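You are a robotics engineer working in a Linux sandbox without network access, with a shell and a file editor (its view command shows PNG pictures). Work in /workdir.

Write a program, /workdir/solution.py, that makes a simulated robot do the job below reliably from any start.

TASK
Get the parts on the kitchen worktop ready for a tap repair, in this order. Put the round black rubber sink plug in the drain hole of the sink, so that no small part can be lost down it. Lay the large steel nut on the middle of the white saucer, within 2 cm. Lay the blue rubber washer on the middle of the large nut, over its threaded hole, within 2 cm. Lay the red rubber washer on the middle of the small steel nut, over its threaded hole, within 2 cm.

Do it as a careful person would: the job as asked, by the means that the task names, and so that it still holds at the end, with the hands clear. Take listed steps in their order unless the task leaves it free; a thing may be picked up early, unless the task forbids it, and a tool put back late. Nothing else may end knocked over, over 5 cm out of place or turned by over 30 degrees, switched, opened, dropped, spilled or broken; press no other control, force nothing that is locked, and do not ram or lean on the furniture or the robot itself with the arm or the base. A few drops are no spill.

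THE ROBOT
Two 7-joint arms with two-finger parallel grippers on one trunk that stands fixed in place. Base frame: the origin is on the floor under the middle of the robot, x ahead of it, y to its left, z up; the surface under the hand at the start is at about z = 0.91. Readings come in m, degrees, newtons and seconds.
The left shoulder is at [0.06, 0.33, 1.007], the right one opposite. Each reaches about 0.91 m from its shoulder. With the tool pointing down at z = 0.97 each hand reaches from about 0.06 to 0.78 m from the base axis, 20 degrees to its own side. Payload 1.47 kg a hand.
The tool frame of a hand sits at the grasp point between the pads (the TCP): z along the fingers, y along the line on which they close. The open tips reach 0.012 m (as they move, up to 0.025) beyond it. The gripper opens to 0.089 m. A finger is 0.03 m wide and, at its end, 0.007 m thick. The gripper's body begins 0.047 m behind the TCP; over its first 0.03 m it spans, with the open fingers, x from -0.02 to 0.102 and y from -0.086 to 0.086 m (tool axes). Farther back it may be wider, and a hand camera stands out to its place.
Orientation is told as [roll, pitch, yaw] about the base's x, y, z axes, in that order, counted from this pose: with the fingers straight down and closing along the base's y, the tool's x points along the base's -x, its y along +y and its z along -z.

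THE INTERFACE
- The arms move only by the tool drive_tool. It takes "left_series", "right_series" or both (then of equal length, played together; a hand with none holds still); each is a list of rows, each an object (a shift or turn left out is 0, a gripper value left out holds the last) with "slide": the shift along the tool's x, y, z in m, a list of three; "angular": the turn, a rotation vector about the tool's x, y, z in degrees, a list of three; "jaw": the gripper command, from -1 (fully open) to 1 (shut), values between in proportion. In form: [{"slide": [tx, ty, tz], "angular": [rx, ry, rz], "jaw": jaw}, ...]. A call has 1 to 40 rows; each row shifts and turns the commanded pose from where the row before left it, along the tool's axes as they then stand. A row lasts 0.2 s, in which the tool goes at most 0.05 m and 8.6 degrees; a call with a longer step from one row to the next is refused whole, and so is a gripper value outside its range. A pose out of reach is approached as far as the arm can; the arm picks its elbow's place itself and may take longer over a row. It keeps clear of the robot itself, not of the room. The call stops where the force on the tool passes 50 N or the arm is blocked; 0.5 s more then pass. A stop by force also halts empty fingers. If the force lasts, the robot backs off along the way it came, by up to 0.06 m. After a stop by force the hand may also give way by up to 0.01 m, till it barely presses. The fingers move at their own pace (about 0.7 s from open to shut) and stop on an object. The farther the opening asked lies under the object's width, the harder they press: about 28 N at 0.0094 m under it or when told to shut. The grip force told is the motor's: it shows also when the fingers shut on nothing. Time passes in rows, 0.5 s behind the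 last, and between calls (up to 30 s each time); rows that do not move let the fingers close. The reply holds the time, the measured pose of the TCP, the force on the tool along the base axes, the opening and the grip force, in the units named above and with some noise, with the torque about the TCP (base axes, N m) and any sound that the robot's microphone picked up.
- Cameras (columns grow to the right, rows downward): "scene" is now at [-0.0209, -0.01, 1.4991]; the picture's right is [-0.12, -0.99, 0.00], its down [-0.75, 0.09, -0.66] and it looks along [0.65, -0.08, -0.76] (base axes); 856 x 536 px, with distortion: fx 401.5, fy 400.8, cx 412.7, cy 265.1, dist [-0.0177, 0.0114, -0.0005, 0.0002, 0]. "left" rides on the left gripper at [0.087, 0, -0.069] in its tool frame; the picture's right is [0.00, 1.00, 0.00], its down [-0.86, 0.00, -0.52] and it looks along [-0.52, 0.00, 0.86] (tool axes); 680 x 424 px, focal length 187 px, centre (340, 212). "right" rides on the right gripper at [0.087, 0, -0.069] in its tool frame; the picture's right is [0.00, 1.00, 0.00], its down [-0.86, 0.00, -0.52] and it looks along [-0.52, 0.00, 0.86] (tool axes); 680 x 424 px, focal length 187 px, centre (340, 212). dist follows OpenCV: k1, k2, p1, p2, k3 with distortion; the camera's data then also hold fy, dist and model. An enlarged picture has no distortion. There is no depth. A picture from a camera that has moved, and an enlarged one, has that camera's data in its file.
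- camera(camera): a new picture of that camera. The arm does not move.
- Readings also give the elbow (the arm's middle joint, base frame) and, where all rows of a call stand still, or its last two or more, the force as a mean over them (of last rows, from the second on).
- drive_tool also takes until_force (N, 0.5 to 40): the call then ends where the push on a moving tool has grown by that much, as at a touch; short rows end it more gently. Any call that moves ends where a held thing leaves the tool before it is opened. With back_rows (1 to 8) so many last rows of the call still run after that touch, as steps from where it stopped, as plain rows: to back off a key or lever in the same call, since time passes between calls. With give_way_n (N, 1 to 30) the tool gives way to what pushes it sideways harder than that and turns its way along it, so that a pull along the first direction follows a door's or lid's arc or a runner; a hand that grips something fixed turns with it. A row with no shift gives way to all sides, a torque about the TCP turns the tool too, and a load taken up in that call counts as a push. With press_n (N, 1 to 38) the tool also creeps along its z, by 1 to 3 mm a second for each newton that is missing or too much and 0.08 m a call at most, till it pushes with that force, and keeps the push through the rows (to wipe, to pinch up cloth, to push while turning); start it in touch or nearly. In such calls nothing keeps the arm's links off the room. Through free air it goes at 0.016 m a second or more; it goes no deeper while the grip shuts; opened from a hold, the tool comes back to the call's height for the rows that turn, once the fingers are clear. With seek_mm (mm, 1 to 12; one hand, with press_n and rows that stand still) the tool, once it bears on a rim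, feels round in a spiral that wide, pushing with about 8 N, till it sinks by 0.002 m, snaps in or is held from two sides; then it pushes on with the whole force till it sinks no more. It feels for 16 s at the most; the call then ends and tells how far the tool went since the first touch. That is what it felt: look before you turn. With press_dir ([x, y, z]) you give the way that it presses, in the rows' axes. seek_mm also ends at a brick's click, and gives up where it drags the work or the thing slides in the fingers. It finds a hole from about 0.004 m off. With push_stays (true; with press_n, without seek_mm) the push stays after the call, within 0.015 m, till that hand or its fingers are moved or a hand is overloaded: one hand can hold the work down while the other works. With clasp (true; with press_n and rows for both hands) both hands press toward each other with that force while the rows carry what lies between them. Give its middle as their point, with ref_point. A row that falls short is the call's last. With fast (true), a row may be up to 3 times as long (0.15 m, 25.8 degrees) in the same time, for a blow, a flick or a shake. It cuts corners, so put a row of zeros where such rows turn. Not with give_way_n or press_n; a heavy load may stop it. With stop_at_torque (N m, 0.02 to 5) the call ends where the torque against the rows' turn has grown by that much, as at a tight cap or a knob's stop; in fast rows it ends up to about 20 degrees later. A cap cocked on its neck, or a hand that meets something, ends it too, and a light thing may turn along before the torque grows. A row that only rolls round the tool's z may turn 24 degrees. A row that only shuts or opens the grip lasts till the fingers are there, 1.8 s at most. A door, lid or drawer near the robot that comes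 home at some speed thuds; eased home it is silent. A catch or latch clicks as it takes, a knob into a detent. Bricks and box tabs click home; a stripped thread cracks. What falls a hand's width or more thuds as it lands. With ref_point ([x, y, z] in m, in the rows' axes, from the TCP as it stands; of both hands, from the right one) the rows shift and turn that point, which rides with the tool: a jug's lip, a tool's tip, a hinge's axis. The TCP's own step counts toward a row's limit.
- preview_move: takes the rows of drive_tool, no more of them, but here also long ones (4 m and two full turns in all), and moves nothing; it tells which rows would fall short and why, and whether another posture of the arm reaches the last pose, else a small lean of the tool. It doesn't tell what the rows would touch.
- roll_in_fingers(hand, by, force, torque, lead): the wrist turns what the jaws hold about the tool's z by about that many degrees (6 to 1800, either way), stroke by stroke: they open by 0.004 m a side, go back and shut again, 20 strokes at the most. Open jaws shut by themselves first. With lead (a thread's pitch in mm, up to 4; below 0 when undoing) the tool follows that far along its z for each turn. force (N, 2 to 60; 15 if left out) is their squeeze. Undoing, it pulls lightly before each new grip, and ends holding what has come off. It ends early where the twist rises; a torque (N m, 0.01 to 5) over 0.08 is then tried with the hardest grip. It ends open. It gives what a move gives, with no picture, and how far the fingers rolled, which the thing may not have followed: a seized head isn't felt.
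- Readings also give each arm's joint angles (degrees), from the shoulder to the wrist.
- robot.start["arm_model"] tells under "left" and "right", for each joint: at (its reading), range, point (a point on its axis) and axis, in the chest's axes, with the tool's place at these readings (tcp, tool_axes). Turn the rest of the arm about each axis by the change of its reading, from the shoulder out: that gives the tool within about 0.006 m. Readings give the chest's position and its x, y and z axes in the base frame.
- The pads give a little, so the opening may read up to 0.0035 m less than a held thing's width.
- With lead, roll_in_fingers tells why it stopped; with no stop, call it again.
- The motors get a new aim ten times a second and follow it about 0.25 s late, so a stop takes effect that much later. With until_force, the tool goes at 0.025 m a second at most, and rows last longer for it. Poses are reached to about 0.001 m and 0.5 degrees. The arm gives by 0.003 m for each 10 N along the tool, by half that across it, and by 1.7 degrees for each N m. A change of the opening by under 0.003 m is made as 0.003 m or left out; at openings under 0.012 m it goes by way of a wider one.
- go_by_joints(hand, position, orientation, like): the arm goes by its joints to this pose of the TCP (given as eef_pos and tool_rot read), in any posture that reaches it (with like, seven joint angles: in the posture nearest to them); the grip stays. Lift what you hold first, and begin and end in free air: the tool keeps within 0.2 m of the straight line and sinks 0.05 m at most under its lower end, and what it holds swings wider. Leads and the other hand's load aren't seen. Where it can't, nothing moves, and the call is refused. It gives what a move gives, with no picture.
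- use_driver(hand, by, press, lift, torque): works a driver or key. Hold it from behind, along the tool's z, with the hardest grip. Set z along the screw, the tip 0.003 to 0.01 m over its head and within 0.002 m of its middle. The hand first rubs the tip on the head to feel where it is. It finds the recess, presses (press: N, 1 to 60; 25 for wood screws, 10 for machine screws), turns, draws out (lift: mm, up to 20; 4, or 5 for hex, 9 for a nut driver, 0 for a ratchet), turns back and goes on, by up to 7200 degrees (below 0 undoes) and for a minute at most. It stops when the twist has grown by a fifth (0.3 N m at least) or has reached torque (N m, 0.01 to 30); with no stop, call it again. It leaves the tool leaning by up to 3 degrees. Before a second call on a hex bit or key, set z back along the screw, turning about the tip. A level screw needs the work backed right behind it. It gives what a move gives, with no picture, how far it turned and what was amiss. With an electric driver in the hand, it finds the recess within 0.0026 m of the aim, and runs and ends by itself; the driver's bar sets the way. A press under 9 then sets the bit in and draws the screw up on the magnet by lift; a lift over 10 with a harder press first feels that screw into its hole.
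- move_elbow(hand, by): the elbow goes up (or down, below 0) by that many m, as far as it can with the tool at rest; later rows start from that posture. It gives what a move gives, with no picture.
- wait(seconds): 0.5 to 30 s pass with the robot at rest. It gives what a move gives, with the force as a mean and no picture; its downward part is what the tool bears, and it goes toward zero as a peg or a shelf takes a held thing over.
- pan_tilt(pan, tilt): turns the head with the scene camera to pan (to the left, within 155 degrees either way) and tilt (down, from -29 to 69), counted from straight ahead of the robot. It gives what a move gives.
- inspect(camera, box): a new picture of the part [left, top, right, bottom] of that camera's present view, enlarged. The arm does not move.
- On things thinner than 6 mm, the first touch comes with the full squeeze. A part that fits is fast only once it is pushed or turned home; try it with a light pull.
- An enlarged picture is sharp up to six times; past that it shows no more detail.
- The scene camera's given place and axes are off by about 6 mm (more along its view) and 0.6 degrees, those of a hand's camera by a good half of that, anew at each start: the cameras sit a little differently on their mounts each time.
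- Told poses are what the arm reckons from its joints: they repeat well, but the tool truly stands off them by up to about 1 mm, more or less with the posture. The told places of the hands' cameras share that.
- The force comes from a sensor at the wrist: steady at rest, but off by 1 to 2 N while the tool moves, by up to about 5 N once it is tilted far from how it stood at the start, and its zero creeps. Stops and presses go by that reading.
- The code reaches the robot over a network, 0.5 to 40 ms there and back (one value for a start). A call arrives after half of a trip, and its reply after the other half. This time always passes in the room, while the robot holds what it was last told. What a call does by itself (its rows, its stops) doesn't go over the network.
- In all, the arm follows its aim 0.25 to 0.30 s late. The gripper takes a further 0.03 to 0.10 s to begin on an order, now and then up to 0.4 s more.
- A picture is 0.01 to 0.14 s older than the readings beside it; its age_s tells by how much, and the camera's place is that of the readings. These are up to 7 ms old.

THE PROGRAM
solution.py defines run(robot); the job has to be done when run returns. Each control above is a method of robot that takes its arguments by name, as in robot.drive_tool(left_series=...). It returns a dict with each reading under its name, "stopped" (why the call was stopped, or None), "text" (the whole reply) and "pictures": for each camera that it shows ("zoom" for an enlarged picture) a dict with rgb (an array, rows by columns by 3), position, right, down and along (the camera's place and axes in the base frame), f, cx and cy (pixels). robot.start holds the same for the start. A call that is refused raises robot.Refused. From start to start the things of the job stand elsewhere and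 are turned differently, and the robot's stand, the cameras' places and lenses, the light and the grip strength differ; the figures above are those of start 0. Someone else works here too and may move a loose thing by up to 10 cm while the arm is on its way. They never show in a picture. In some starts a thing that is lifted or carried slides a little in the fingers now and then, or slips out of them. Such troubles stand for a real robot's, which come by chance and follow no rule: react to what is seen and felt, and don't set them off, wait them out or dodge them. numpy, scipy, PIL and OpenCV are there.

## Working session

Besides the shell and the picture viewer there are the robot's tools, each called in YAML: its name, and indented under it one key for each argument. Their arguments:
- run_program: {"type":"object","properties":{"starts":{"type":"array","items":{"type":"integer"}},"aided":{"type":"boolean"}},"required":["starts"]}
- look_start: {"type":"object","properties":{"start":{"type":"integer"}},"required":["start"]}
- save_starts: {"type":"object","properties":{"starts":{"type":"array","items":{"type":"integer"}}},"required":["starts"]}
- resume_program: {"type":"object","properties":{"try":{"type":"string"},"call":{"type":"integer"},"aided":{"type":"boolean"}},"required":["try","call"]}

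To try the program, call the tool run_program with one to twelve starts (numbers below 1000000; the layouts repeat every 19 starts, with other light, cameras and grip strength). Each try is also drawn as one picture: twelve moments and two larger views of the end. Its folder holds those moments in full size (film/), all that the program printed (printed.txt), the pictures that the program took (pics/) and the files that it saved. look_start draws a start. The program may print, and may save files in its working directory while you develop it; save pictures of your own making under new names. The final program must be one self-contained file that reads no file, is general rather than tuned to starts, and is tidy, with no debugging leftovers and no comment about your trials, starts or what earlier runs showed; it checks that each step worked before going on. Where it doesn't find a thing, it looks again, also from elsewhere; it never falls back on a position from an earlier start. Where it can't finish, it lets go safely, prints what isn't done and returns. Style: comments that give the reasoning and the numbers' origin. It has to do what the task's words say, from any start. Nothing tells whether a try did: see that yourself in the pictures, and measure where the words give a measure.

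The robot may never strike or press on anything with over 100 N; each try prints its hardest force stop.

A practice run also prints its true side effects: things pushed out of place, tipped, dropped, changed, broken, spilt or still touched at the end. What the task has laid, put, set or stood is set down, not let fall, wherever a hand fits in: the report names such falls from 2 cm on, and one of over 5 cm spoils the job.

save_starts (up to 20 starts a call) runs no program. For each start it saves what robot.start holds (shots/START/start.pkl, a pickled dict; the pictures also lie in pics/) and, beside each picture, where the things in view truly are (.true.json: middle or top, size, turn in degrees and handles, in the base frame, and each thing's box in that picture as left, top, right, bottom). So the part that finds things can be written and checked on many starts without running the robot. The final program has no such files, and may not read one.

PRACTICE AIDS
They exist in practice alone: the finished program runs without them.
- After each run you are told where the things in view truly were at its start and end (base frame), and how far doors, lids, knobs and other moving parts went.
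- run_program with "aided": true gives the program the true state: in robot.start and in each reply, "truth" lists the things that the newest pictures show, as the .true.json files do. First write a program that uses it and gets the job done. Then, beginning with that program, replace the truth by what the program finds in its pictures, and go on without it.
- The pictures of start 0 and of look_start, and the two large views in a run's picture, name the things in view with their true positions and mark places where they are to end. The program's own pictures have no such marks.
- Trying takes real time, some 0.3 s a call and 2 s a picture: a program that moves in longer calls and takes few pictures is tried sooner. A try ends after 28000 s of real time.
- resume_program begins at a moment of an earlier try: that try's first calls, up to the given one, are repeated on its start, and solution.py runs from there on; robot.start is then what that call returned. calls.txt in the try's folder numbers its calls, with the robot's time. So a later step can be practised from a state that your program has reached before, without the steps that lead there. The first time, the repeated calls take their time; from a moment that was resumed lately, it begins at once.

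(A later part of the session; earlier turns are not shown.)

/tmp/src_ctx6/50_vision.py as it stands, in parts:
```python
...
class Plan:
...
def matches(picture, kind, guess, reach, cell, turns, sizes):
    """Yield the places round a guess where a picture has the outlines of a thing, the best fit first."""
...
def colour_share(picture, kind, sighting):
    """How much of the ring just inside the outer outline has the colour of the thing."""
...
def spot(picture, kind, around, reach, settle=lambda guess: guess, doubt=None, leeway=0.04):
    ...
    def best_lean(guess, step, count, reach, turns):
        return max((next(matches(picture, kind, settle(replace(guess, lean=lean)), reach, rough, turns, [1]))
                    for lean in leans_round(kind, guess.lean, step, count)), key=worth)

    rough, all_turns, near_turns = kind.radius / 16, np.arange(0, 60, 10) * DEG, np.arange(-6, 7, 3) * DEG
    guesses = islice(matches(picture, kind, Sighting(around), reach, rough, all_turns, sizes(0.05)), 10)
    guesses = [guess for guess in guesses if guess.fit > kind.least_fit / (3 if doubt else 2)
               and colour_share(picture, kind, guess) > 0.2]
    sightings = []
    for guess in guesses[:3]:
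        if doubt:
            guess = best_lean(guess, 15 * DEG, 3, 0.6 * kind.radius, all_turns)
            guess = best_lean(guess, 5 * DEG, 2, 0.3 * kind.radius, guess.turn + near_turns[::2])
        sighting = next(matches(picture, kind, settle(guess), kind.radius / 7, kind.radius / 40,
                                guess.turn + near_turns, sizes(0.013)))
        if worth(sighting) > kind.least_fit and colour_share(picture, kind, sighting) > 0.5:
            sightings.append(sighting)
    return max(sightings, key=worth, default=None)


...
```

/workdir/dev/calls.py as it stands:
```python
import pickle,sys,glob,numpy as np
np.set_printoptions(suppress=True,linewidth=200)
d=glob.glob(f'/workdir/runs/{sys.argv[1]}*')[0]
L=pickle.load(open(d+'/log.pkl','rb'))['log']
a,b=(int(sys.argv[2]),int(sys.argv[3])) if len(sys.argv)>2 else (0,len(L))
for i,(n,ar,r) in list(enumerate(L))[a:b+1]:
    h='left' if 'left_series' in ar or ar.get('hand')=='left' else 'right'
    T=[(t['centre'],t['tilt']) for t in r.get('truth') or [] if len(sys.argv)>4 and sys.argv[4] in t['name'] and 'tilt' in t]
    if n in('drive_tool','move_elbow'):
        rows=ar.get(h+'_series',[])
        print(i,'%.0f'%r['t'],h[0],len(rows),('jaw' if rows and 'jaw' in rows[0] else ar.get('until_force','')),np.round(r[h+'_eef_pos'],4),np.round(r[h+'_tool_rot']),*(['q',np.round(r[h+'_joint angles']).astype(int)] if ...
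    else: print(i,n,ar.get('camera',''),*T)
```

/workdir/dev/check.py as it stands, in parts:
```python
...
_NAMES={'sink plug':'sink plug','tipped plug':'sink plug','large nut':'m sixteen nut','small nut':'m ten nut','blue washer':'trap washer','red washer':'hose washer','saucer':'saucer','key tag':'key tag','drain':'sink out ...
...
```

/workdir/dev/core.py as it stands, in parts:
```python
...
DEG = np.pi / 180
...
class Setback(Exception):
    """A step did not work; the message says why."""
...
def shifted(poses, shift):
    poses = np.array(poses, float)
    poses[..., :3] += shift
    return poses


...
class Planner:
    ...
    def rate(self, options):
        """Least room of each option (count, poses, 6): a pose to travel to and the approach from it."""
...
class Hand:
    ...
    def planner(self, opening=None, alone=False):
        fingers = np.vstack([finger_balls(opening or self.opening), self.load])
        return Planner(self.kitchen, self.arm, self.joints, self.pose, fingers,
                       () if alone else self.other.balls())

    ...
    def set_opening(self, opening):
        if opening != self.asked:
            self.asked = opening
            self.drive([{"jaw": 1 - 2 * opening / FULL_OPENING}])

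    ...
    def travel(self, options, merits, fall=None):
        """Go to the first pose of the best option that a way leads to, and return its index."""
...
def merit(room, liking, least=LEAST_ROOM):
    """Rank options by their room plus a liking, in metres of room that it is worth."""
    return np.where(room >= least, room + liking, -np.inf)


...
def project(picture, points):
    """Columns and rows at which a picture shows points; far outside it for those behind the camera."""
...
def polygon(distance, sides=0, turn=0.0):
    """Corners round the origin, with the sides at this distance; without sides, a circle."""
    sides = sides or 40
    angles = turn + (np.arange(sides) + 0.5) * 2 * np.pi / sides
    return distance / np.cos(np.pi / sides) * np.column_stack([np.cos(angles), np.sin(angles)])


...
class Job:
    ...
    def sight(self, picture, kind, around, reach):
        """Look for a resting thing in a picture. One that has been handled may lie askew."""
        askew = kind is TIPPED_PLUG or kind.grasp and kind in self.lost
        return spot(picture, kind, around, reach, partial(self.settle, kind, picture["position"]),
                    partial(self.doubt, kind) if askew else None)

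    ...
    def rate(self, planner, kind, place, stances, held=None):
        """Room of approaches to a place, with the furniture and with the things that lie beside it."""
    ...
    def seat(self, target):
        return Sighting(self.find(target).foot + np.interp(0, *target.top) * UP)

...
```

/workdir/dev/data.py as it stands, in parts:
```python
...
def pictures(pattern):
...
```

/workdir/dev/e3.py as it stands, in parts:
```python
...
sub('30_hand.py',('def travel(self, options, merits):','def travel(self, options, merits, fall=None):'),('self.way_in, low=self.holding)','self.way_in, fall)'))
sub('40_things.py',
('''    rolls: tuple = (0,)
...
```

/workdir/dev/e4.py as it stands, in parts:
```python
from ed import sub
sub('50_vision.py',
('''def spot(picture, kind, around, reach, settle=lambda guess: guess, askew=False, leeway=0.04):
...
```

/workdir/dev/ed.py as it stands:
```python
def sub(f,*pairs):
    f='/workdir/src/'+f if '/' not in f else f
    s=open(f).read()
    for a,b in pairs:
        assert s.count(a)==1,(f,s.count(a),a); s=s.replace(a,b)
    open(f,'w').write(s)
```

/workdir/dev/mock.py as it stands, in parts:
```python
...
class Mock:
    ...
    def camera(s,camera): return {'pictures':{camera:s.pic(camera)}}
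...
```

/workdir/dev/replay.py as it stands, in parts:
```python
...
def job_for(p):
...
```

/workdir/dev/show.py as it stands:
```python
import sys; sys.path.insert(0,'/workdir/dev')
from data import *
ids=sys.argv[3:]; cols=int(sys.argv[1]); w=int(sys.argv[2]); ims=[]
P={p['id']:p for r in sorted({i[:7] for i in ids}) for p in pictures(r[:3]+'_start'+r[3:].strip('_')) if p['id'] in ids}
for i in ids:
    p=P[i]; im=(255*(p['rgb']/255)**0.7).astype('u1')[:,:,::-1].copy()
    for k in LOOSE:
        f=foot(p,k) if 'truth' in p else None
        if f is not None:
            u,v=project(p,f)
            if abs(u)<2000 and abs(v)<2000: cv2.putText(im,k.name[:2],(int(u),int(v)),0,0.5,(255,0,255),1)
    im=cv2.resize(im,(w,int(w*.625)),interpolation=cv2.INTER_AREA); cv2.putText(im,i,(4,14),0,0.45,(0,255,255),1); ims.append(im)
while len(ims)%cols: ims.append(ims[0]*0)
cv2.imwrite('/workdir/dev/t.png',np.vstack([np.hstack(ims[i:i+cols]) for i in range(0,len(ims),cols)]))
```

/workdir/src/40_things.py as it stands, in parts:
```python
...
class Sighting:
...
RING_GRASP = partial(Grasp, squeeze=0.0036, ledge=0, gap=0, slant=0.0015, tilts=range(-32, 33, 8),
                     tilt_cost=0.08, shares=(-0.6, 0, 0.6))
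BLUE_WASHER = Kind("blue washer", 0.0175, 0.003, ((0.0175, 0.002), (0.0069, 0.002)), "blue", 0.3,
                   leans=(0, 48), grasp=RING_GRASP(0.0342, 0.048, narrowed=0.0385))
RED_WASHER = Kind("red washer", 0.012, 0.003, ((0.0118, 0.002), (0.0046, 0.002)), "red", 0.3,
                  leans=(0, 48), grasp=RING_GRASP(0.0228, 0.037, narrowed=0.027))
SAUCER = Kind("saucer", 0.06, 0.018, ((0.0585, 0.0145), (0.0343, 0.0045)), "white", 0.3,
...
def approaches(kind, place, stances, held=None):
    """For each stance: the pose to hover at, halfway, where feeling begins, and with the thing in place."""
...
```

View /workdir/dev/t.png

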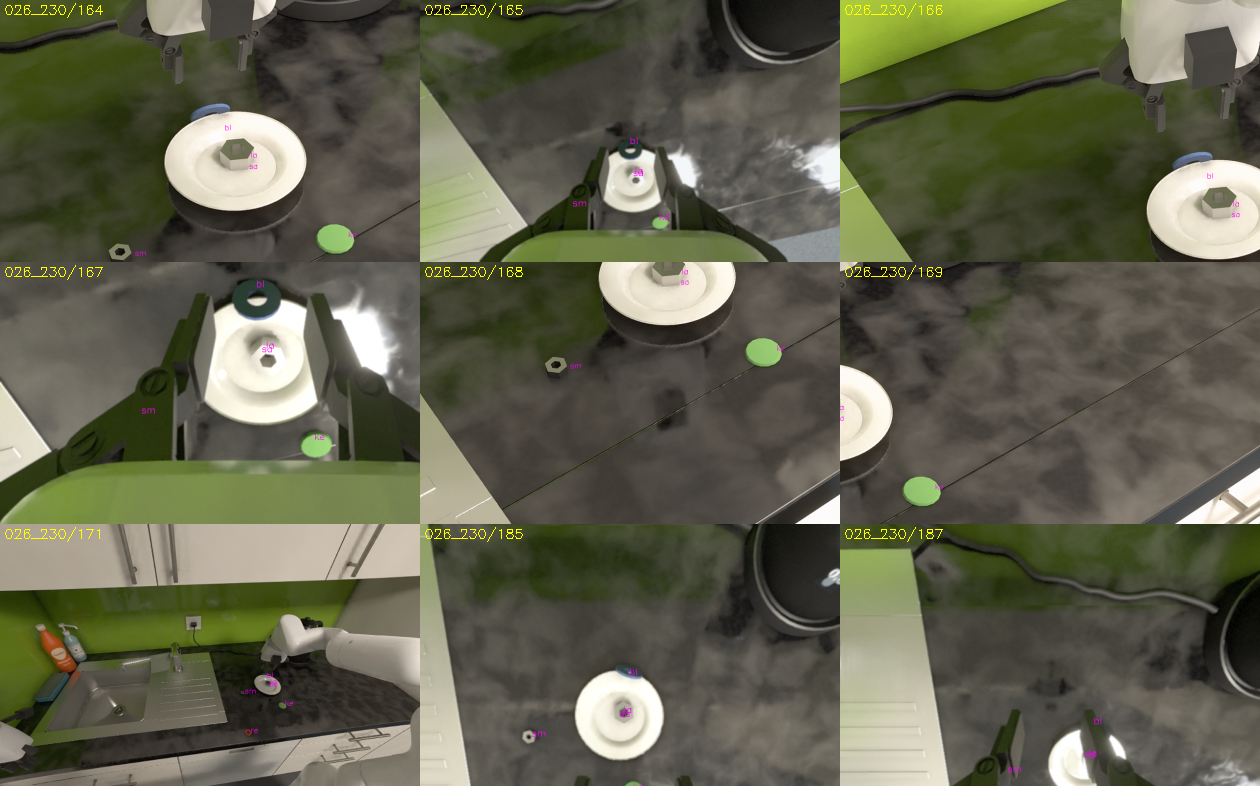

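```bash
cd /workdir/dev && python3 - <<'EOF'
from ed import sub
sub('40_things.py',("leans=(0, 48), grasp=RING_GRASP(0.0342","leans=(0, 68), grasp=RING_GRASP(0.0342"),("leans=(0, 48), grasp=RING_GRASP(0.0228","leans=(0, 68), grasp=RING_GRASP(0.0228"))
sub('50_vision.py',("best_lean(guess, 15 * DEG, 3,","best_lean(guess, 15 * DEG, 4,"))
EOF
python3 build.py && cat > x.py <<'EOF'
from replay import *
import replay
for p in pictures('026_start230'):
    if 136<p['call']<245:
        for _,n,around,reach,eye,old in p['queries']:
            if n!='blue washer': continue
            t=p['T']['trap washer']
            if np.abs(np.array(t['centre'])-around)[:2].max()>reach: continue
            j=job_for(p); p['position']=eye; k=BLUE_WASHER
            s=j.sight(p,k,around,reach)
            g=[g for g in islice(matches(p,k,Sighting(around),reach,k.radius/16,[0],[1]),10) if np.linalg.norm((g.foot-t['centre'])[:2])<.04]
            print(p['id'],p['cam'],s and ((1000*(s.foot-t['centre'])).round(),round(s.fit,2),(s.lean[:2]/DEG).round()),[(round(float(x.fit),2),round(float(colour_share(p,k,x)),2)) for x in g[:3]])
EOF
OMP_NUM_THREADS=1 python3 x.py 026 1
```

```text
026_230/164 scene None [(0.32, 0.0), (0.21, 0.0)]
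026_230/165 right None [(0.51, 0.0), (0.25, 0.0), (0.22, 0.0)]
026_230/166 scene None [(0.27, 0.0), (0.22, 0.0)]
026_230/167 right None [(0.55, 0.0), (0.24, 0.03)]
026_230/168 scene None [(0.19, 0.0)]
026_230/185 right None [(0.32, 0.0)]
026_230/187 right None [(0.19, 0.0)]
026_230/189 right None []
026_230/214 right None [(0.25, 0.12)]
026_230/216 right None [(0.42, 0.0), (0.21, 0.0)]
026_230/218 right None []
026_230/242 right None [(0.2, 0.0)]
026_230/247 right None [(0.27, 0.0), (0.19, 0.0)]
026_230/251 right None []
026_230/278 scene None [(0.31, 0.0), (0.25, 0.0), (0.23, 0.0)]
026_230/279 scene (array([14.,  4., -8.]), np.float64(0.4), array([ 5., 25.])) [(0.24, 0.0), (0.23, 0.0), (0.17, 0.0)]
```

```bash
cd /workdir/dev && cat > x.py <<'EOF'
from replay import *
ims=[]
for p in pictures('026_start230'):
    if p['id'][-3:] in('165','167','216','185','214','279'):
        for _,n,around,reach,eye,old in p['queries']:
            if n!='blue washer': continue
            t=p['T']['trap washer']; p['position']=eye; k=BLUE_WASHER
            u,v=project(p,np.array(t['centre'])); u,v=int(u),int(v)
            im=p['rgb'].copy()
            for g in islice(matches(p,k,Sighting(around),reach,k.radius/16,[0],[1]),10):
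                if np.linalg.norm((g.foot-t['centre'])[:2])<.05:
                    a,b=project(p,g.foot+np.insert(polygon(.0175),2,.002,axis=1)); 
                    for x,y in zip(a,b): im[int(y),int(x)]=(255,0,0)
            ims.append(cv2.resize(np.pad(im,((60,60),(60,60),(0,0)))[v:v+120,u:u+120],(400,400),interpolation=0))
            print(p['id'],p['rgb'][v-12:v+13:3,u].tolist())
cv2.imwrite('t.png',np.vstack([np.hstack(ims[:3]),np.hstack(ims[3:6])])[:,:,::-1])
EOF
OMP_NUM_THREADS=1 python3 x.py 026 1
```

```text
026_230/165 [[15, 26, 19], [16, 27, 22], [13, 16, 17], [37, 39, 28], [183, 178, 161], [201, 195, 178], [65, 67, 58], [21, 32, 26], [18, 30, 29]]
026_230/167 [[9, 10, 11], [8, 7, 4], [24, 29, 9], [130, 130, 107], [224, 217, 196], [229, 221, 200], [236, 229, 208], [148, 144, 131], [20, 32, 25]]
026_230/185 [[29, 28, 22], [23, 32, 28], [33, 42, 51], [37, 44, 52], [140, 143, 135], [34, 45, 52], [80, 101, 137], [184, 188, 192], [242, 238, 219]]
026_230/214 [[37, 48, 55], [55, 61, 54], [102, 102, 86], [135, 131, 114], [197, 194, 177], [132, 132, 120], [51, 57, 50], [26, 39, 34], [26, 39, 37]]
026_230/216 [[61, 64, 59], [97, 97, 91], [183, 185, 182], [235, 238, 236], [253, 255, 255], [255, 255, 255], [249, 251, 252], [116, 116, 112], [87, 88, 81]]
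026_230/279 [[69, 91, 133], [34, 42, 61], [42, 49, 64], [39, 45, 58], [37, 41, 53], [148, 141, 133], [114, 107, 98], [127, 120, 109], [152, 143, 130]]
```

View /workdir/dev/t.png

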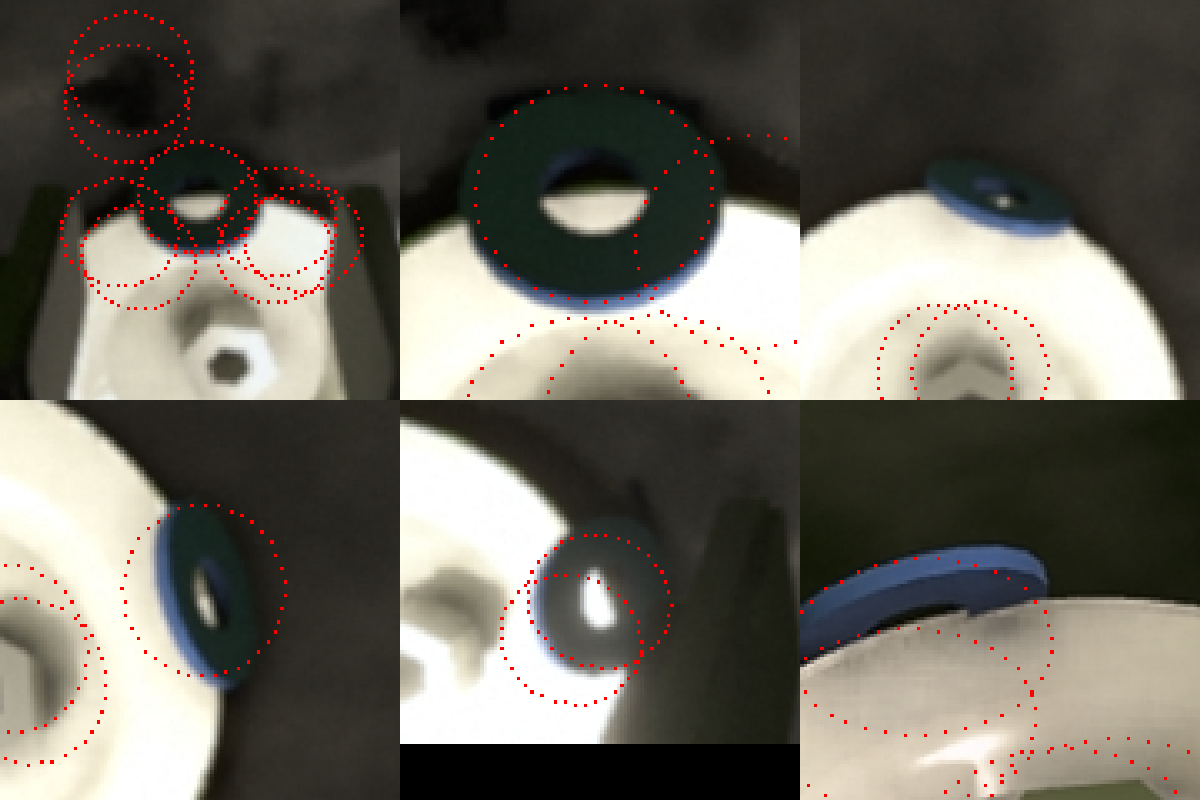

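```bash
cd /workdir/dev && python3 - <<'EOF'
from ed import sub
sub('40_things.py',("leans=(0, 68), grasp=RING_GRASP(0.0342","leans=(0, 48), grasp=RING_GRASP(0.0342"),("leans=(0, 68), grasp=RING_GRASP(0.0228","leans=(0, 48), grasp=RING_GRASP(0.0228"))
sub('50_vision.py',("best_lean(guess, 15 * DEG, 4,","best_lean(guess, 15 * DEG, 3,"))
EOF
cat > t_plug.py <<'EOF'
# experiment: let the plug fall into the basin on purpose, to practise the recovery
_lower = Job.lower
_DROPS = [(-0.03, -0.12, 0.18), (-0.05, -0.165, 0.18), (0.0, -0.08, 0.17), (-0.04, -0.17, 0.18)]
def _drop(self, seat, stance, push=0):
    hand, kind, _, foot = self.held
    if not (push and _DROPS): return _lower(self, seat, stance, push)
    option = shifted(approaches(kind, seat, stance, foot)[:, -1:], _DROPS.pop(0))
    options = np.concatenate([option + (0, 0, 0, a, 0, 0) for a in np.arange(0, 6.2, 0.3)])
    hand.travel(options, merit(hand.planner().rate(options), 0))
    hand.set_opening(kind.grasp.opening)
    self.robot.wait(seconds=2); self.robot.camera(camera=hand.name)
    t = self.robot.T[_NAMES[kind.name]]
    print('DROP', len(self.robot.log), kind.name, '->', np.round(np.array(t['centre']) - seat.foot, 3), 'tilt', t['tilt'])
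    if t['tilt'] > 30: _DROPS.clear()
    raise Setback('dropped')
Job.lower = _drop
ATTEMPTS = 12
STEPS = STEPS[:1]
_put = Job.put_down
def _pd(self, keep_for=None):
    print('     at call', len(self.robot.log)); _put(self, keep_for)
Job.put_down = _pd
EOF
python3 build.py log check t_plug
```

```text
(no output)
```

run_program:
  starts: [231,232,234]
  aided: true

```text
start 231: the program ran to its end; ended at 391 s after 231 calls; force stops 0; side effects: sink plug was dropped, not set down; picture: runs/027_start231/film.png
truly, at the start (base frame, m): sink plug middle [0.52, 0.051, 0.925], turned -70.0 degrees; sink outlet top [0.525, 0.345, 0.767], turned -90.0 degrees; m sixteen nut middle [0.383, -0.463, 0.916], turned -160.0 degrees; saucer middle [0.53, -0.358, 0.919], turned -29.0 degrees; trap washer middle [0.294, -0.384, 0.911], turned -60.0 degrees; hose washer middle [0.364, -0.522, 0.911], turned 147.0 degrees; m ten nut middle [0.452, -0.61, 0.914], turned 119.0 degrees; key tag middle [0.32, -0.558, 0.911], turned 0.0 degrees; tap lever middle [0.623, 0.026, 1.064], turned to -0.0 degrees (shut 0.0, open 28.0); dishwasher start key middle [0.248, -0.315, 0.815], slid to -0.0 (shut 0.0, open 0.003); dish cloth middle [0.608, 0.105, 0.997], its own corners [[0.633, 0.07, 0.944], [0.598, 0.156, 0.957], [0.579, 0.151, 0.958], [0.611, 0.064, 0.945]], 20% lying open; kettle lid middle [0.661, -0.639, 1.136], turned to -0.0 degrees (shut 0.0, open 82.0); kettle switch middle [0.58, -0.707, 0.948], turned to 0.0 degrees (shut 0.0, open 14.0); kettle middle [0.666, -0.664, 1.03], turned -78.0 degrees; kettle base middle [0.66, -0.635, 0.921], turned -78.0 degrees
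truly, at the end (base frame, m): sink plug middle [0.523, 0.345, 0.78], turned 166.0 degrees; sink outlet top [0.525, 0.345, 0.767], turned -90.0 degrees; m sixteen nut middle [0.383, -0.463, 0.916], turned -160.0 degrees; saucer middle [0.53, -0.358, 0.919], turned -29.0 degrees; trap washer middle [0.294, -0.384, 0.911], turned -60.0 degrees; hose washer middle [0.364, -0.522, 0.911], turned 147.0 degrees; m ten nut middle [0.452, -0.61, 0.914], turned 119.0 degrees; key tag middle [0.32, -0.558, 0.911], turned 0.0 degrees; tea towel middle [0.021, 0.615, 1.019], its own corners [[0.029, 0.648, 0.643], [0.017, 0.59, 0.647], [-0.019, 0.599, 1.242], [0.023, 0.649, 1.228]], 4% lying open; dishwasher start key middle [0.248, -0.315, 0.815], slid to -0.0 (shut 0.0, open 0.003); checked hand towel middle [-0.108, 0.621, 1.023], its own corners [[-0.215, 0.61, 0.655], [-0.053, 0.595, 0.656], [-0.127, 0.57, 1.222], [-0.098, 0.649, 1.219]], 5% lying open; dishwasher quick key middle [0.248, -0.188, 0.835], slid to -0.0 (shut 0.0, open 0.003); cutlery drawer middle [0.448, -0.74, 0.797], slid to 0.0 (shut 0.0, open 0.42); sponge middle [0.582, 0.6, 0.926]; kettle switch middle [0.58, -0.707, 0.948], turned to 0.0 degrees (shut 0.0, open 14.0); dishwasher eco key middle [0.248, -0.15, 0.835], slid to -0.0 (shut 0.0, open 0.003)
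truly, parts that move: tap lever turns from 0 (shut) to 28 (open) degrees: -0 at the start, -0 to -0 on the way, -0 at the end; dishwasher start key slides from 0 (shut) to 3 (open) mm: -0 at the start, -0 to -0 on the way, -0 at the end; kettle lid turns from 0 (shut) to 82 (open) degrees: -0 at the start, -0 to -0 on the way, -0 at the end; kettle switch turns from 0 (shut) to 14 (open) degrees: 0 at the start, 0 to 0 on the way, 0 at the end; cutlery drawer slides from 0 (shut) to 420 (open) mm: 0 at the start, 0 to 0 on the way, 0 at the end; soap pump slides from 0 (shut) to 13 (open) mm: -0 at the start, -0 to -0 on the way, -0 at the end; dishwasher quick key slides from 0 (shut) to 3 (open) mm: -0 at the start, -0 to -0 on the way, -0 at the end; dishwasher eco key slides from 0 (shut) to 3 (open) mm: -0 at the start, -0 to -0 on the way, -0 at the end
DROP 37 sink plug -> [0.067 0.062 0.013] tilt 0
Setback: dropped.
     at call 37
DROP 62 sink plug -> [-0.048 -0.153  0.013] tilt 0
Setback: dropped.
     at call 62
Setback: no clear way for the left hand.
     at call 118
DROP 125 sink plug -> [-0.087  0.019  0.015] tilt 134
Setback: dropped.
     at call 125
Setback: the sink plug lies on its back.
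     at call 149
Setback: no hand could be lined up with the tipped plug.
     at call 163
The sink plug is on the drain, 0.002 m from its middle.
     at call 228
cpu 113 wall 455

start 232: the program ran to its end; ended at 383 s after 180 calls; force stops 0; side effects: sink plug tipped; sink plug was dropped, not set down; sink plug was let fall 17 cm into its place; picture: runs/027_start232/film.png
truly, at the start (base frame, m): sink plug middle [0.707, 0.254, 0.925], turned 180.0 degrees; sink outlet top [0.525, 0.645, 0.767], turned -90.0 degrees; m sixteen nut middle [0.262, -0.026, 0.916], turned -92.0 degrees; saucer middle [0.524, -0.112, 0.919], turned 166.0 degrees; trap washer middle [0.526, 0.099, 0.911], turned -140.0 degrees; hose washer middle [0.26, 0.023, 0.911], turned 147.0 degrees; m ten nut middle [0.287, -0.171, 0.914], turned -23.0 degrees; tap lever middle [0.623, 0.326, 1.064], turned to -0.0 degrees (shut 0.0, open 28.0); key tag middle [0.32, -0.197, 0.911], turned 0.0 degrees; dish cloth middle [0.608, 0.405, 0.997], its own corners [[0.633, 0.37, 0.944], [0.598, 0.456, 0.957], [0.579, 0.451, 0.958], [0.611, 0.364, 0.945]], 20% lying open; dishwasher start key middle [0.248, -0.015, 0.815], slid to -0.0 (shut 0.0, open 0.003)
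truly, at the end (base frame, m): sink plug middle [0.494, 0.521, 0.782], turned -36.0 degrees; sink outlet top [0.525, 0.645, 0.767], turned -90.0 degrees; m sixteen nut middle [0.262, -0.026, 0.916], turned -92.0 degrees; saucer middle [0.524, -0.112, 0.919], turned 166.0 degrees; trap washer middle [0.526, 0.099, 0.911], turned -140.0 degrees; m ten nut middle [0.287, -0.171, 0.914], turned -23.0 degrees; cutlery drawer middle [0.448, -0.44, 0.797], slid to 0.0 (shut 0.0, open 0.42); key tag middle [0.32, -0.197, 0.911], turned 0.0 degrees; kettle switch middle [0.58, -0.407, 0.948], turned to 0.0 degrees (shut 0.0, open 14.0); dish cloth middle [0.608, 0.405, 0.997], its own corners [[0.633, 0.37, 0.944], [0.598, 0.456, 0.957], [0.579, 0.451, 0.958], [0.611, 0.364, 0.945]], 20% lying open; portion drawer middle [0.443, -0.44, 0.673], slid to 0.0 (shut 0.0, open 0.42); tea towel middle [0.021, 0.915, 1.019], its own corners [[0.029, 0.948, 0.643], [0.017, 0.89, 0.647], [-0.019, 0.9, 1.242], [0.023, 0.949, 1.228]], 4% lying open
truly, parts that move: tap lever turns from 0 (shut) to 28 (open) degrees: -0 at the start, -0 to -0 on the way, -0 at the end; dishwasher start key slides from 0 (shut) to 3 (open) mm: -0 at the start, -0 to -0 on the way, -0 at the end; kettle switch turns from 0 (shut) to 14 (open) degrees: 0 at the start, 0 to 0 on the way, 0 at the end; kettle lid turns from 0 (shut) to 82 (open) degrees: -0 at the start, -0 to -0 on the way, -0 at the end; cutlery drawer slides from 0 (shut) to 420 (open) mm: 0 at the start, 0 to 0 on the way, 0 at the end; portion drawer slides from 0 (shut) to 420 (open) mm: 0 at the start, 0 to 0 on the way, 0 at the end
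DROP 38 sink plug -> [-0.116 -0.098  0.013] tilt 0
Setback: dropped.
     at call 38
DROP 78 sink plug -> [-0.03  -0.122  0.015] tilt 134
Setback: dropped.
     at call 78
Setback: the sink plug lies on its back.
     at call 98
Setback: no hand could be lined up with the tipped plug.
     at call 109
Setback: no hand could be lined up with the tipped plug.
     at call 119
Setback: no hand could be lined up with the tipped plug.
     at call 127
Setback: no hand could be lined up with the tipped plug.
     at call 135
Setback: no hand could be lined up with the tipped plug.
     at call 143
Setback: no hand could be lined up with the tipped plug.
     at call 153
Setback: no hand could be lined up with the tipped plug.
     at call 161
Setback: no hand could be lined up with the tipped plug.
     at call 169
Setback: no hand could be lined up with the tipped plug.
     at call 177
     at call 177
Not done: the sink plug is not on the drain.
cpu 133 wall 420

start 234: the program ran to its end; ended at 588 s after 363 calls; force stops 0; side effects: sink plug tipped; sink plug was dropped, not set down; sink plug was let fall 16 cm into its place; picture: runs/027_start234/film.png
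truly, at the start (base frame, m): sink plug middle [0.562, 0.084, 0.925], turned -64.0 degrees; sink outlet top [0.525, 0.345, 0.767], turned -90.0 degrees; m sixteen nut middle [0.453, -0.371, 0.916], turned -59.0 degrees; saucer middle [0.547, -0.244, 0.919], turned -69.0 degrees; trap washer middle [0.307, -0.213, 0.911], turned -79.0 degrees; hose washer middle [0.434, -0.281, 0.911], turned 34.0 degrees; m ten nut middle [0.322, -0.381, 0.914], turned -119.0 degrees; key tag middle [0.354, -0.41, 0.911], turned 0.0 degrees; tap lever middle [0.623, 0.026, 1.064], turned to -0.0 degrees (shut 0.0, open 28.0); dish cloth middle [0.608, 0.105, 0.997], its own corners [[0.633, 0.07, 0.944], [0.598, 0.156, 0.957], [0.579, 0.151, 0.958], [0.611, 0.064, 0.945]], 20% lying open; dishwasher start key middle [0.248, -0.315, 0.815], slid to -0.0 (shut 0.0, open 0.003); kettle cord middle [0.747, -0.266, 0.945]
truly, at the end (base frame, m): sink plug middle [0.457, 0.28, 0.782], turned 52.0 degrees; sink outlet top [0.525, 0.345, 0.767], turned -90.0 degrees; m sixteen nut middle [0.453, -0.371, 0.916], turned -59.0 degrees; saucer middle [0.547, -0.244, 0.919], turned -69.0 degrees; trap washer middle [0.307, -0.213, 0.911], turned -79.0 degrees; hose washer middle [0.434, -0.281, 0.911], turned 34.0 degrees; m ten nut middle [0.322, -0.381, 0.914], turned -119.0 degrees; key tag middle [0.354, -0.41, 0.911], turned 0.0 degrees; cutlery drawer middle [0.448, -0.74, 0.797], slid to 0.0 (shut 0.0, open 0.42); kettle switch middle [0.58, -0.707, 0.948], turned to 0.0 degrees (shut 0.0, open 14.0); checked hand towel middle [-0.108, 0.621, 1.023], its own corners [[-0.215, 0.61, 0.655], [-0.053, 0.595, 0.656], [-0.126, 0.571, 1.222], [-0.098, 0.649, 1.219]], 5% lying open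; kettle middle [0.666, -0.664, 1.03], turned -78.0 degrees; kettle base middle [0.66, -0.635, 0.921], turned -78.0 degrees; kettle lid middle [0.661, -0.639, 1.136], turned to -0.0 degrees (shut 0.0, open 82.0); portion drawer middle [0.443, -0.74, 0.673], slid to 0.0 (shut 0.0, open 0.42)
truly, parts that move: tap lever turns from 0 (shut) to 28 (open) degrees: -0 at the start, -0 to -0 on the way, -0 at the end; dishwasher start key slides from 0 (shut) to 3 (open) mm: -0 at the start, -0 to -0 on the way, -0 at the end; kettle switch turns from 0 (shut) to 14 (open) degrees: 0 at the start, 0 to 0 on the way, 0 at the end; kettle lid turns from 0 (shut) to 82 (open) degrees: -0 at the start, -0 to -0 on the way, -0 at the end; cutlery drawer slides from 0 (shut) to 420 (open) mm: 0 at the start, 0 to 0 on the way, 0 at the end; soap pump slides from 0 (shut) to 13 (open) mm: -0 at the start, -0 to -0 on the way, -0 at the end; dishwasher rinse key slides from 0 (shut) to 3 (open) mm: -0 at the start, -0 to -0 on the way, -0 at the end; dishwasher quick key slides from 0 (shut) to 3 (open) mm: -0 at the start, -0 to -0 on the way, -0 at the end
DROP 36 sink plug -> [-0.005 -0.103  0.013] tilt 0
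Setback: dropped.
     at call 36
DROP 55 sink plug -> [0.138 0.059 0.013] tilt 0
Setback: dropped.
     at call 55
DROP 95 sink plug -> [-0.068 -0.066  0.015] tilt 134
Setback: dropped.
     at call 95
Setback: the sink plug lies on its back.
     at call 117
Setback: the tipped plug is not where it was seen.
     at call 123
Setback: the sink plug lies on its back.
     at call 181
Setback: the tipped plug is not where it was seen.
     at call 186
Setback: the sink plug lies on its back.
     at call 242
Setback: the tipped plug is not where it was seen.
     at call 247
Setback: the sink plug lies on its back.
     at call 301
Setback: the tipped plug is not where it was seen.
     at call 306
Setback: the sink plug lies on its back.
     at call 362
     at call 362
Not done: the sink plug is not on the drain.
cpu 192 wall 667
```

```bash
cd /workdir/dev && cat > x.py <<'EOF'
from data import *
ids=[]
for p in pictures('027'):
    for _,n,around,reach,eye,s in p['queries']:
        t=p['T'].get('sink plug')
        if n!='tipped plug' or not t or t['tilt']<100 or np.abs(np.array(t['centre'])-around)[:2].max()>reach: continue
        if len([i for i in ids if i[:7]==p['id'][:7]])>=12: continue
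        ids.append(p['id']); d=np.array(t['centre'])-eye
        print(p['id'],p['call'],p['cam'],reach,'el %.0f az %.0f d %.2f'%(np.degrees(np.arctan2(-d[2],np.hypot(*d[:2]))),np.degrees(np.arctan2(d[1],d[0])),np.linalg.norm(d)),t['centre'],s and ((1000*(s[0]-t['centre'])).round(),round(s[2],2),round(s[3],2),(s[4][:2]/DEG).round()))
print(t)
EOF
python3 x.py; grep -rl "sink plug" ../runs/014_start196/ | head; ls ../runs/014_start196
```

```text
027_231/154 128 scene 0.17 el 51 az 36 d 0.91 [0.437, 0.365, 0.782] None
027_231/174 148 left 0.17 el 63 az 172 d 0.30 [0.437, 0.365, 0.782] (array([2., 3., 2.]), np.float64(0.99), np.float64(0.81), array([-40.,   0.]))
027_231/179 152 left 0.03 el 58 az -107 d 0.15 [0.437, 0.365, 0.782] (array([0., 4., 3.]), np.float64(1.0), np.float64(0.82), array([-40., -10.]))
027_231/181 154 left 0.03 el 58 az -89 d 0.15 [0.437, 0.365, 0.782] (array([-1.,  4.,  3.]), np.float64(0.97), np.float64(0.86), array([-40.,  10.]))
027_231/183 156 left 0.03 el 59 az -114 d 0.15 [0.437, 0.365, 0.782] (array([0., 4., 3.]), np.float64(0.99), np.float64(0.89), array([-40.,  -5.]))
027_231/185 158 left 0.03 el 60 az -93 d 0.15 [0.437, 0.365, 0.782] (array([-0.,  4.,  3.]), np.float64(0.97), np.float64(0.9), array([-40.,  -5.]))
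027_231/188 160 left 0.03 el 60 az -92 d 0.15 [0.437, 0.365, 0.782] (array([-0.,  4.,  3.]), np.float64(0.97), np.float64(0.9), array([-40.,   5.]))
027_231/190 162 left 0.03 el 34 az -83 d 0.15 [0.437, 0.365, 0.782] (array([-1.,  7.,  2.]), np.float64(0.99), np.float64(0.76), array([-40.,   5.]))
027_231/192 164 left 0.03 el 58 az -108 d 0.15 [0.437, 0.365, 0.782] (array([0., 4., 3.]), np.float64(0.99), np.float64(0.89), array([-40.,  -5.]))
027_231/194 166 left 0.03 el 60 az -92 d 0.15 [0.437, 0.365, 0.782] (array([0., 4., 3.]), np.float64(0.97), np.float64(0.92), array([-40.,   0.]))
027_232/100 80 scene 0.17 el 46 az 41 d 1.01 [0.494, 0.521, 0.782] None
027_232/101 81 scene 0.17 el 46 az 41 d 1.01 [0.494, 0.521, 0.782] None
027_232/118 97 left 0.17 el 76 az 108 d 0.29 [0.494, 0.521, 0.782] (array([-4.,  2.,  3.]), np.float64(1.0), np.float64(0.81), array([-40.,  -5.]))
027_232/124 102 left 0.03 el 42 az -83 d 0.15 [0.494, 0.521, 0.782] (array([-0.,  5.,  2.]), np.float64(1.0), np.float64(0.88), array([-35., -15.]))
027_232/126 104 left 0.03 el 43 az -70 d 0.16 [0.494, 0.521, 0.782] (array([-2.,  6.,  3.]), np.float64(0.99), np.float64(0.87), array([-40.,   0.]))
027_232/129 106 left 0.03 el 51 az -89 d 0.16 [0.494, 0.521, 0.782] (array([-0.,  3.,  2.]), np.float64(1.0), np.float64(0.87), array([-35., -15.]))
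027_232/131 108 left 0.03 el 43 az -70 d 0.16 [0.494, 0.521, 0.782] (array([-2.,  6.,  3.]), np.float64(1.0), np.float64(0.79), array([-40.,   5.]))
027_232/133 110 left 0.03 el 51 az -96 d 0.16 [0.494, 0.521, 0.782] (array([-1.,  4.,  2.]), np.float64(1.0), np.float64(0.87), array([-30.,  25.]))
027_232/138 114 left 0.03 el 46 az -138 d 0.15 [0.494, 0.521, 0.782] (array([0., 3., 4.]), np.float64(0.99), np.float64(0.87), array([-45.,  -5.]))
027_232/141 116 left 0.03 el 38 az -86 d 0.16 [0.494, 0.521, 0.782] (array([-0.,  6.,  3.]), np.float64(0.97), np.float64(0.82), array([-40.,   0.]))
027_232/143 118 left 0.03 el 51 az -90 d 0.16 [0.494, 0.521, 0.782] (array([-0.,  4.,  2.]), np.float64(1.0), np.float64(0.88), array([-35., -15.]))
027_232/145 120 left 0.03 el 43 az -70 d 0.15 [0.494, 0.521, 0.782] (array([-1.,  6.,  3.]), np.float64(0.97), np.float64(0.9), array([-35., -20.]))
027_234/117 97 scene 0.17 el 53 az 27 d 0.90 [0.457, 0.28, 0.782] None
027_234/118 98 scene 0.17 el 53 az 27 d 0.90 [0.457, 0.28, 0.782] None
027_234/136 116 left 0.17 el 88 az 145 d 0.28 [0.457, 0.28, 0.782] (array([-7.,  4.,  3.]), np.float64(0.96), np.float64(0.65), array([15., 40.]))
027_234/141 121 left 0.03 el 63 az 166 d 0.15 [0.457, 0.28, 0.782] None
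027_234/142 122 left 0.13 el 63 az 166 d 0.15 [0.457, 0.28, 0.782] None
027_234/144 123 left 0.17 el 63 az 166 d 0.15 [0.457, 0.28, 0.782] None
027_234/147 126 scene 0.17 el 53 az 27 d 0.90 [0.457, 0.28, 0.782] None
027_234/148 127 left 0.17 el 63 az 166 d 0.15 [0.457, 0.28, 0.782] None
027_234/149 128 scene 0.17 el 53 az 27 d 0.90 [0.457, 0.28, 0.782] None
027_234/169 148 left 0.17 el 88 az 137 d 0.28 [0.457, 0.28, 0.782] (array([-7.,  4.,  3.]), np.float64(0.96), np.float64(0.66), array([15., 40.]))
027_234/171 150 left 0.17 el 64 az -150 d 0.31 [0.457, 0.28, 0.782] (array([-2.,  3.,  4.]), np.float64(1.0), np.float64(0.55), array([-15., -40.]))
027_234/205 180 left 0.17 el 85 az 109 d 0.28 [0.457, 0.28, 0.782] (array([-8.,  2.,  5.]), np.float64(1.0), np.float64(0.76), array([20., 45.]))
{'name': 'sink plug', 'centre': [0.457, 0.28, 0.782], 'size': [0.054, 0.054, 0.026], 'yaw': 52.0, 'tilt': 134, 'foot_top_z': [0.746, 0.818]}
../runs/014_start196/solution.py
../runs/014_start196/printed.txt
../runs/014_start196/log.pkl
calls.txt
film
film.png
log.pkl
pics
printed.txt
solution.py
verb.txt
```

```bash
cd /workdir/dev && python3 show.py 4 330 027_231/154 027_231/174 027_231/179 027_231/190 027_232/100 027_232/118 027_232/124 027_232/138 027_234/117 027_234/136 027_234/141 027_234/171; python3 calls.py 027_start231 164 228 "sink plug" | cut -c1-170 | grep -v "^[0-9]* inspect" | head -50
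```

```text
165 300 l 4 10 [0.4499 0.3686 0.8363] [-15.  12. -68.] w 0.0697 G 0.0 F [-0.2 -0.1  0.7]  ([0.437, 0.365, 0.782], 134)
167 303 l 4 10 [0.44   0.3718 0.8049] [-19.  13. -71.] w 0.0697 G 0.1 F [0. 0. 0.]  ([0.437, 0.365, 0.782], 134)
168 305 l 5 2.5 [0.4405 0.3718 0.8003] [-19.  13. -71.] w 0.0697 G 0.1 F [ 0.1 -0.2  0.7]  the force on the tool changed by as much as  ([0.437, 0.365, 0.782], 134)
169 306 l 1 jaw [0.4407 0.3717 0.801 ] [-19.  13. -71.] w 0.0512 G 11.3 F [-0.4 -0.1  3.3]  ([0.437, 0.365, 0.782], 135)
170 307 l 1 10 [0.44   0.3717 0.8045] [-19.  13. -71.] w 0.0512 G 11.8 F [-0.2 -0.3 -0.2]  ([0.436, 0.365, 0.785], 135)
171 308 l 4 10 [0.454  0.3683 0.8344] [-20.  13. -71.] w 0.0512 G 11.4 F [-0.3  0.1 -0.1]  ([0.45, 0.362, 0.815], 134)
172 314 l 14 10 [0.4427 0.2928 0.9015] [-13. -11. -70.] w 0.0512 G 11.3 F [0.  0.  0.1]  ([0.443, 0.28, 0.885], 112)
173 316 l 6  [0.4322 0.21   0.9862] [ -5. -29. -79.] w 0.0512 G 11.4 F [-0.2  0.  -0.1]  ([0.434, 0.193, 0.974], 95)
174 317 l 4  [0.4644 0.1191 0.9761] [ -0. -40. -90.] w 0.0512 G 11.5 F [-0.7  0.2  0.1]  ([0.465, 0.1, 0.968], 84)
176 318 l 2 10 [0.4644 0.1087 0.9675] [ -0. -40. -90.] w 0.0512 G 11.7 F [-0.6 -0.2 -0.4]  ([0.465, 0.09, 0.959], 84)
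177 319 l 2 10 [0.4646 0.0968 0.9596] [ -0. -40. -90.] w 0.0512 G 11.3 F [-0.7  0.4  0.1]  ([0.465, 0.078, 0.951], 84)
178 321 l 9 2.5 [0.4649 0.0969 0.9474] [ -0. -40. -90.] w 0.0512 G 11.2 F [ 0.1 -0.1  0.6]  the force on the tool changed by as much as  ([0.465, 0.078, 0.939], 84)
179 322 l 1 jaw [0.4648 0.0969 0.9474] [ -0. -40. -90.] w 0.0699 G 0.1 F [-0.4 -0.3  0.2]  ([0.471, 0.114, 0.925], 0)
180 323 l 2 10 [0.4649 0.0969 0.9599] [  0. -40. -90.] w 0.0699 G 0.1 F [-0.5 -0.2  0.1]  ([0.471, 0.114, 0.925], 0)
181 325 l 3 10 [0.4639 0.12   0.9768] [ -0. -40. -90.] w 0.0699 G 0.1 F [-0.6  0.1  0.2]  ([0.471, 0.114, 0.925], 0)
183 pan_tilt  ([0.471, 0.114, 0.925], 0)
184 camera scene ([0.471, 0.114, 0.925], 0)
191 pan_tilt  ([0.471, 0.114, 0.925], 0)
192 camera scene ([0.471, 0.114, 0.925], 0)
194 pan_tilt  ([0.471, 0.114, 0.925], 0)
195 camera scene ([0.471, 0.114, 0.925], 0)
199 pan_tilt  ([0.471, 0.114, 0.925], 0)
200 camera scene ([0.471, 0.114, 0.925], 0)
202 349 l 6  [0.4179 0.1231 1.0092] [   2.  -19. -126.] w 0.0699 G 0.1 F [ 0.3 -0.1  0.1]  ([0.471, 0.114, 0.925], 0)
203 351 l 8  [0.3879 0.143  1.0665] [   0.    4. -179.] w 0.0699 G 0.0 F [-0.2  0.1  0.3]  ([0.471, 0.114, 0.925], 0)
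204 353 l 6  [0.3789 0.1568 1.113 ] [ -0.  20. 140.] w 0.0699 G 0.0 F [-0.5  0.7  0.3]  ([0.471, 0.114, 0.925], 0)
206 356 l 1 jaw [0.3797 0.1565 1.1129] [  0.  20. 140.] w 0.0283 G 0.1 F [-0.1  0.3  0.4]  ([0.471, 0.114, 0.925], 0)
207 358 l 6  [0.4594 0.1225 0.9868] [  0.  15. 150.] w 0.0283 G 0.0 F [-0.4  0.2  0.6]  ([0.471, 0.114, 0.925], 0)
209 360 l 1 10 [0.4595 0.1205 0.987 ] [  0.  15. 150.] w 0.0283 G 0.1 F [-0.4  0.   0.4]  ([0.471, 0.114, 0.925], 0)
211 363 l 4 10 [0.4665 0.116  0.9546] [  0.  15. 150.] w 0.0283 G 0.1 F [-0.1  0.2  0.7]  ([0.471, 0.114, 0.925], 0)
212 365 l 5 2.5 [0.4668 0.1162 0.9463] [  0.  15. 150.] w 0.0283 G 0.0 F [0.  0.5 1.1]  the force on the tool changed by as much as  ([0.471, 0.114, 0.925], 0)
213 366 l 1 jaw [0.4669 0.1165 0.9467] [ -0.  15. 150.] w 0.0148 G 24.1 F [0.2 1.1 1.6]  ([0.471, 0.114, 0.925], 0)
214 367 l 1 10 [0.4667 0.1155 0.955 ] [  0.  15. 150.] w 0.0148 G 23.2 F [0.  0.1 0.2]  ([0.471, 0.113, 0.933], 0)
215 369 l 4 10 [0.4586 0.1204 0.9869] [  0.  15. 150.] w 0.0148 G 23.2 F [-0.3  0.1  0.2]  ([0.462, 0.117, 0.965], 0)
216 371 l 4  [0.4394 0.2183 0.9781] [ -2.  20. 153.] w 0.0148 G 23.2 F [0.  0.1 0.3]  ([0.445, 0.215, 0.957], 6)
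217 372 l 4  [0.4355 0.2676 0.9012] [  2.  21. 158.] w 0.0148 G 23.2 F [0.1 0.  0.2]  ([0.442, 0.263, 0.88], 7)
218 374 l 5  [0.5104 0.3471 0.8418] [  0.  15. 174.] w 0.0148 G 23.5 F [0.2 0.1 0.1]  ([0.515, 0.346, 0.82], 0)
220 375 l 2 10 [0.5143 0.3467 0.8295] [  0.  15. 174.] w 0.0148 G 23.9 F [ 0.1 -0.1  0.2]  ([0.519, 0.346, 0.808], 0)
221 376 l 2 10 [0.5188 0.3466 0.8182] [  0.  15. 174.] w 0.0148 G 23.5 F [-0.1 -0.5  0.2]  ([0.523, 0.345, 0.796], 0)
222 378 l 9 2.5 [0.5189 0.3463 0.8019] [  0.  15. 174.] w 0.0148 G 23.7 F [-0.5  0.2  1. ]  the force on the tool changed by as much as  ([0.523, 0.345, 0.78], 0)
223 380 l 3 12 [0.5189 0.3464 0.8019] [  0.  15. 174.] w 0.0148 G 23.2 F [-0.6  0.   1.2]  the force on the tool changed by as much as  ([0.523, 0.345, 0.78], 0)
224 381 l 1 jaw [0.5188 0.3464 0.8018] [  0.  15. 174.] w 0.0276 G 0.0 F [-0.3  0.2  0.5]  ([0.523, 0.345, 0.78], 0)
225 382 l 2 10 [0.5182 0.3463 0.8173] [  0.  15. 174.] w 0.0276 G 0.1 F [0.  0.3 0.6]  ([0.523, 0.345, 0.78], 0)
226 383 l 3 10 [0.5098 0.3472 0.8418] [  0.  15. 174.] w 0.0276 G 0.0 F [-0.1  0.3  0.1]  ([0.523, 0.345, 0.78], 0)
228 386 l 5  [0.4382 0.3828 0.9306] [ -1.  11. 177.] w 0.0276 G 0.1 F [0.2 0.2 0.9]  ([0.523, 0.345, 0.78], 0)
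```

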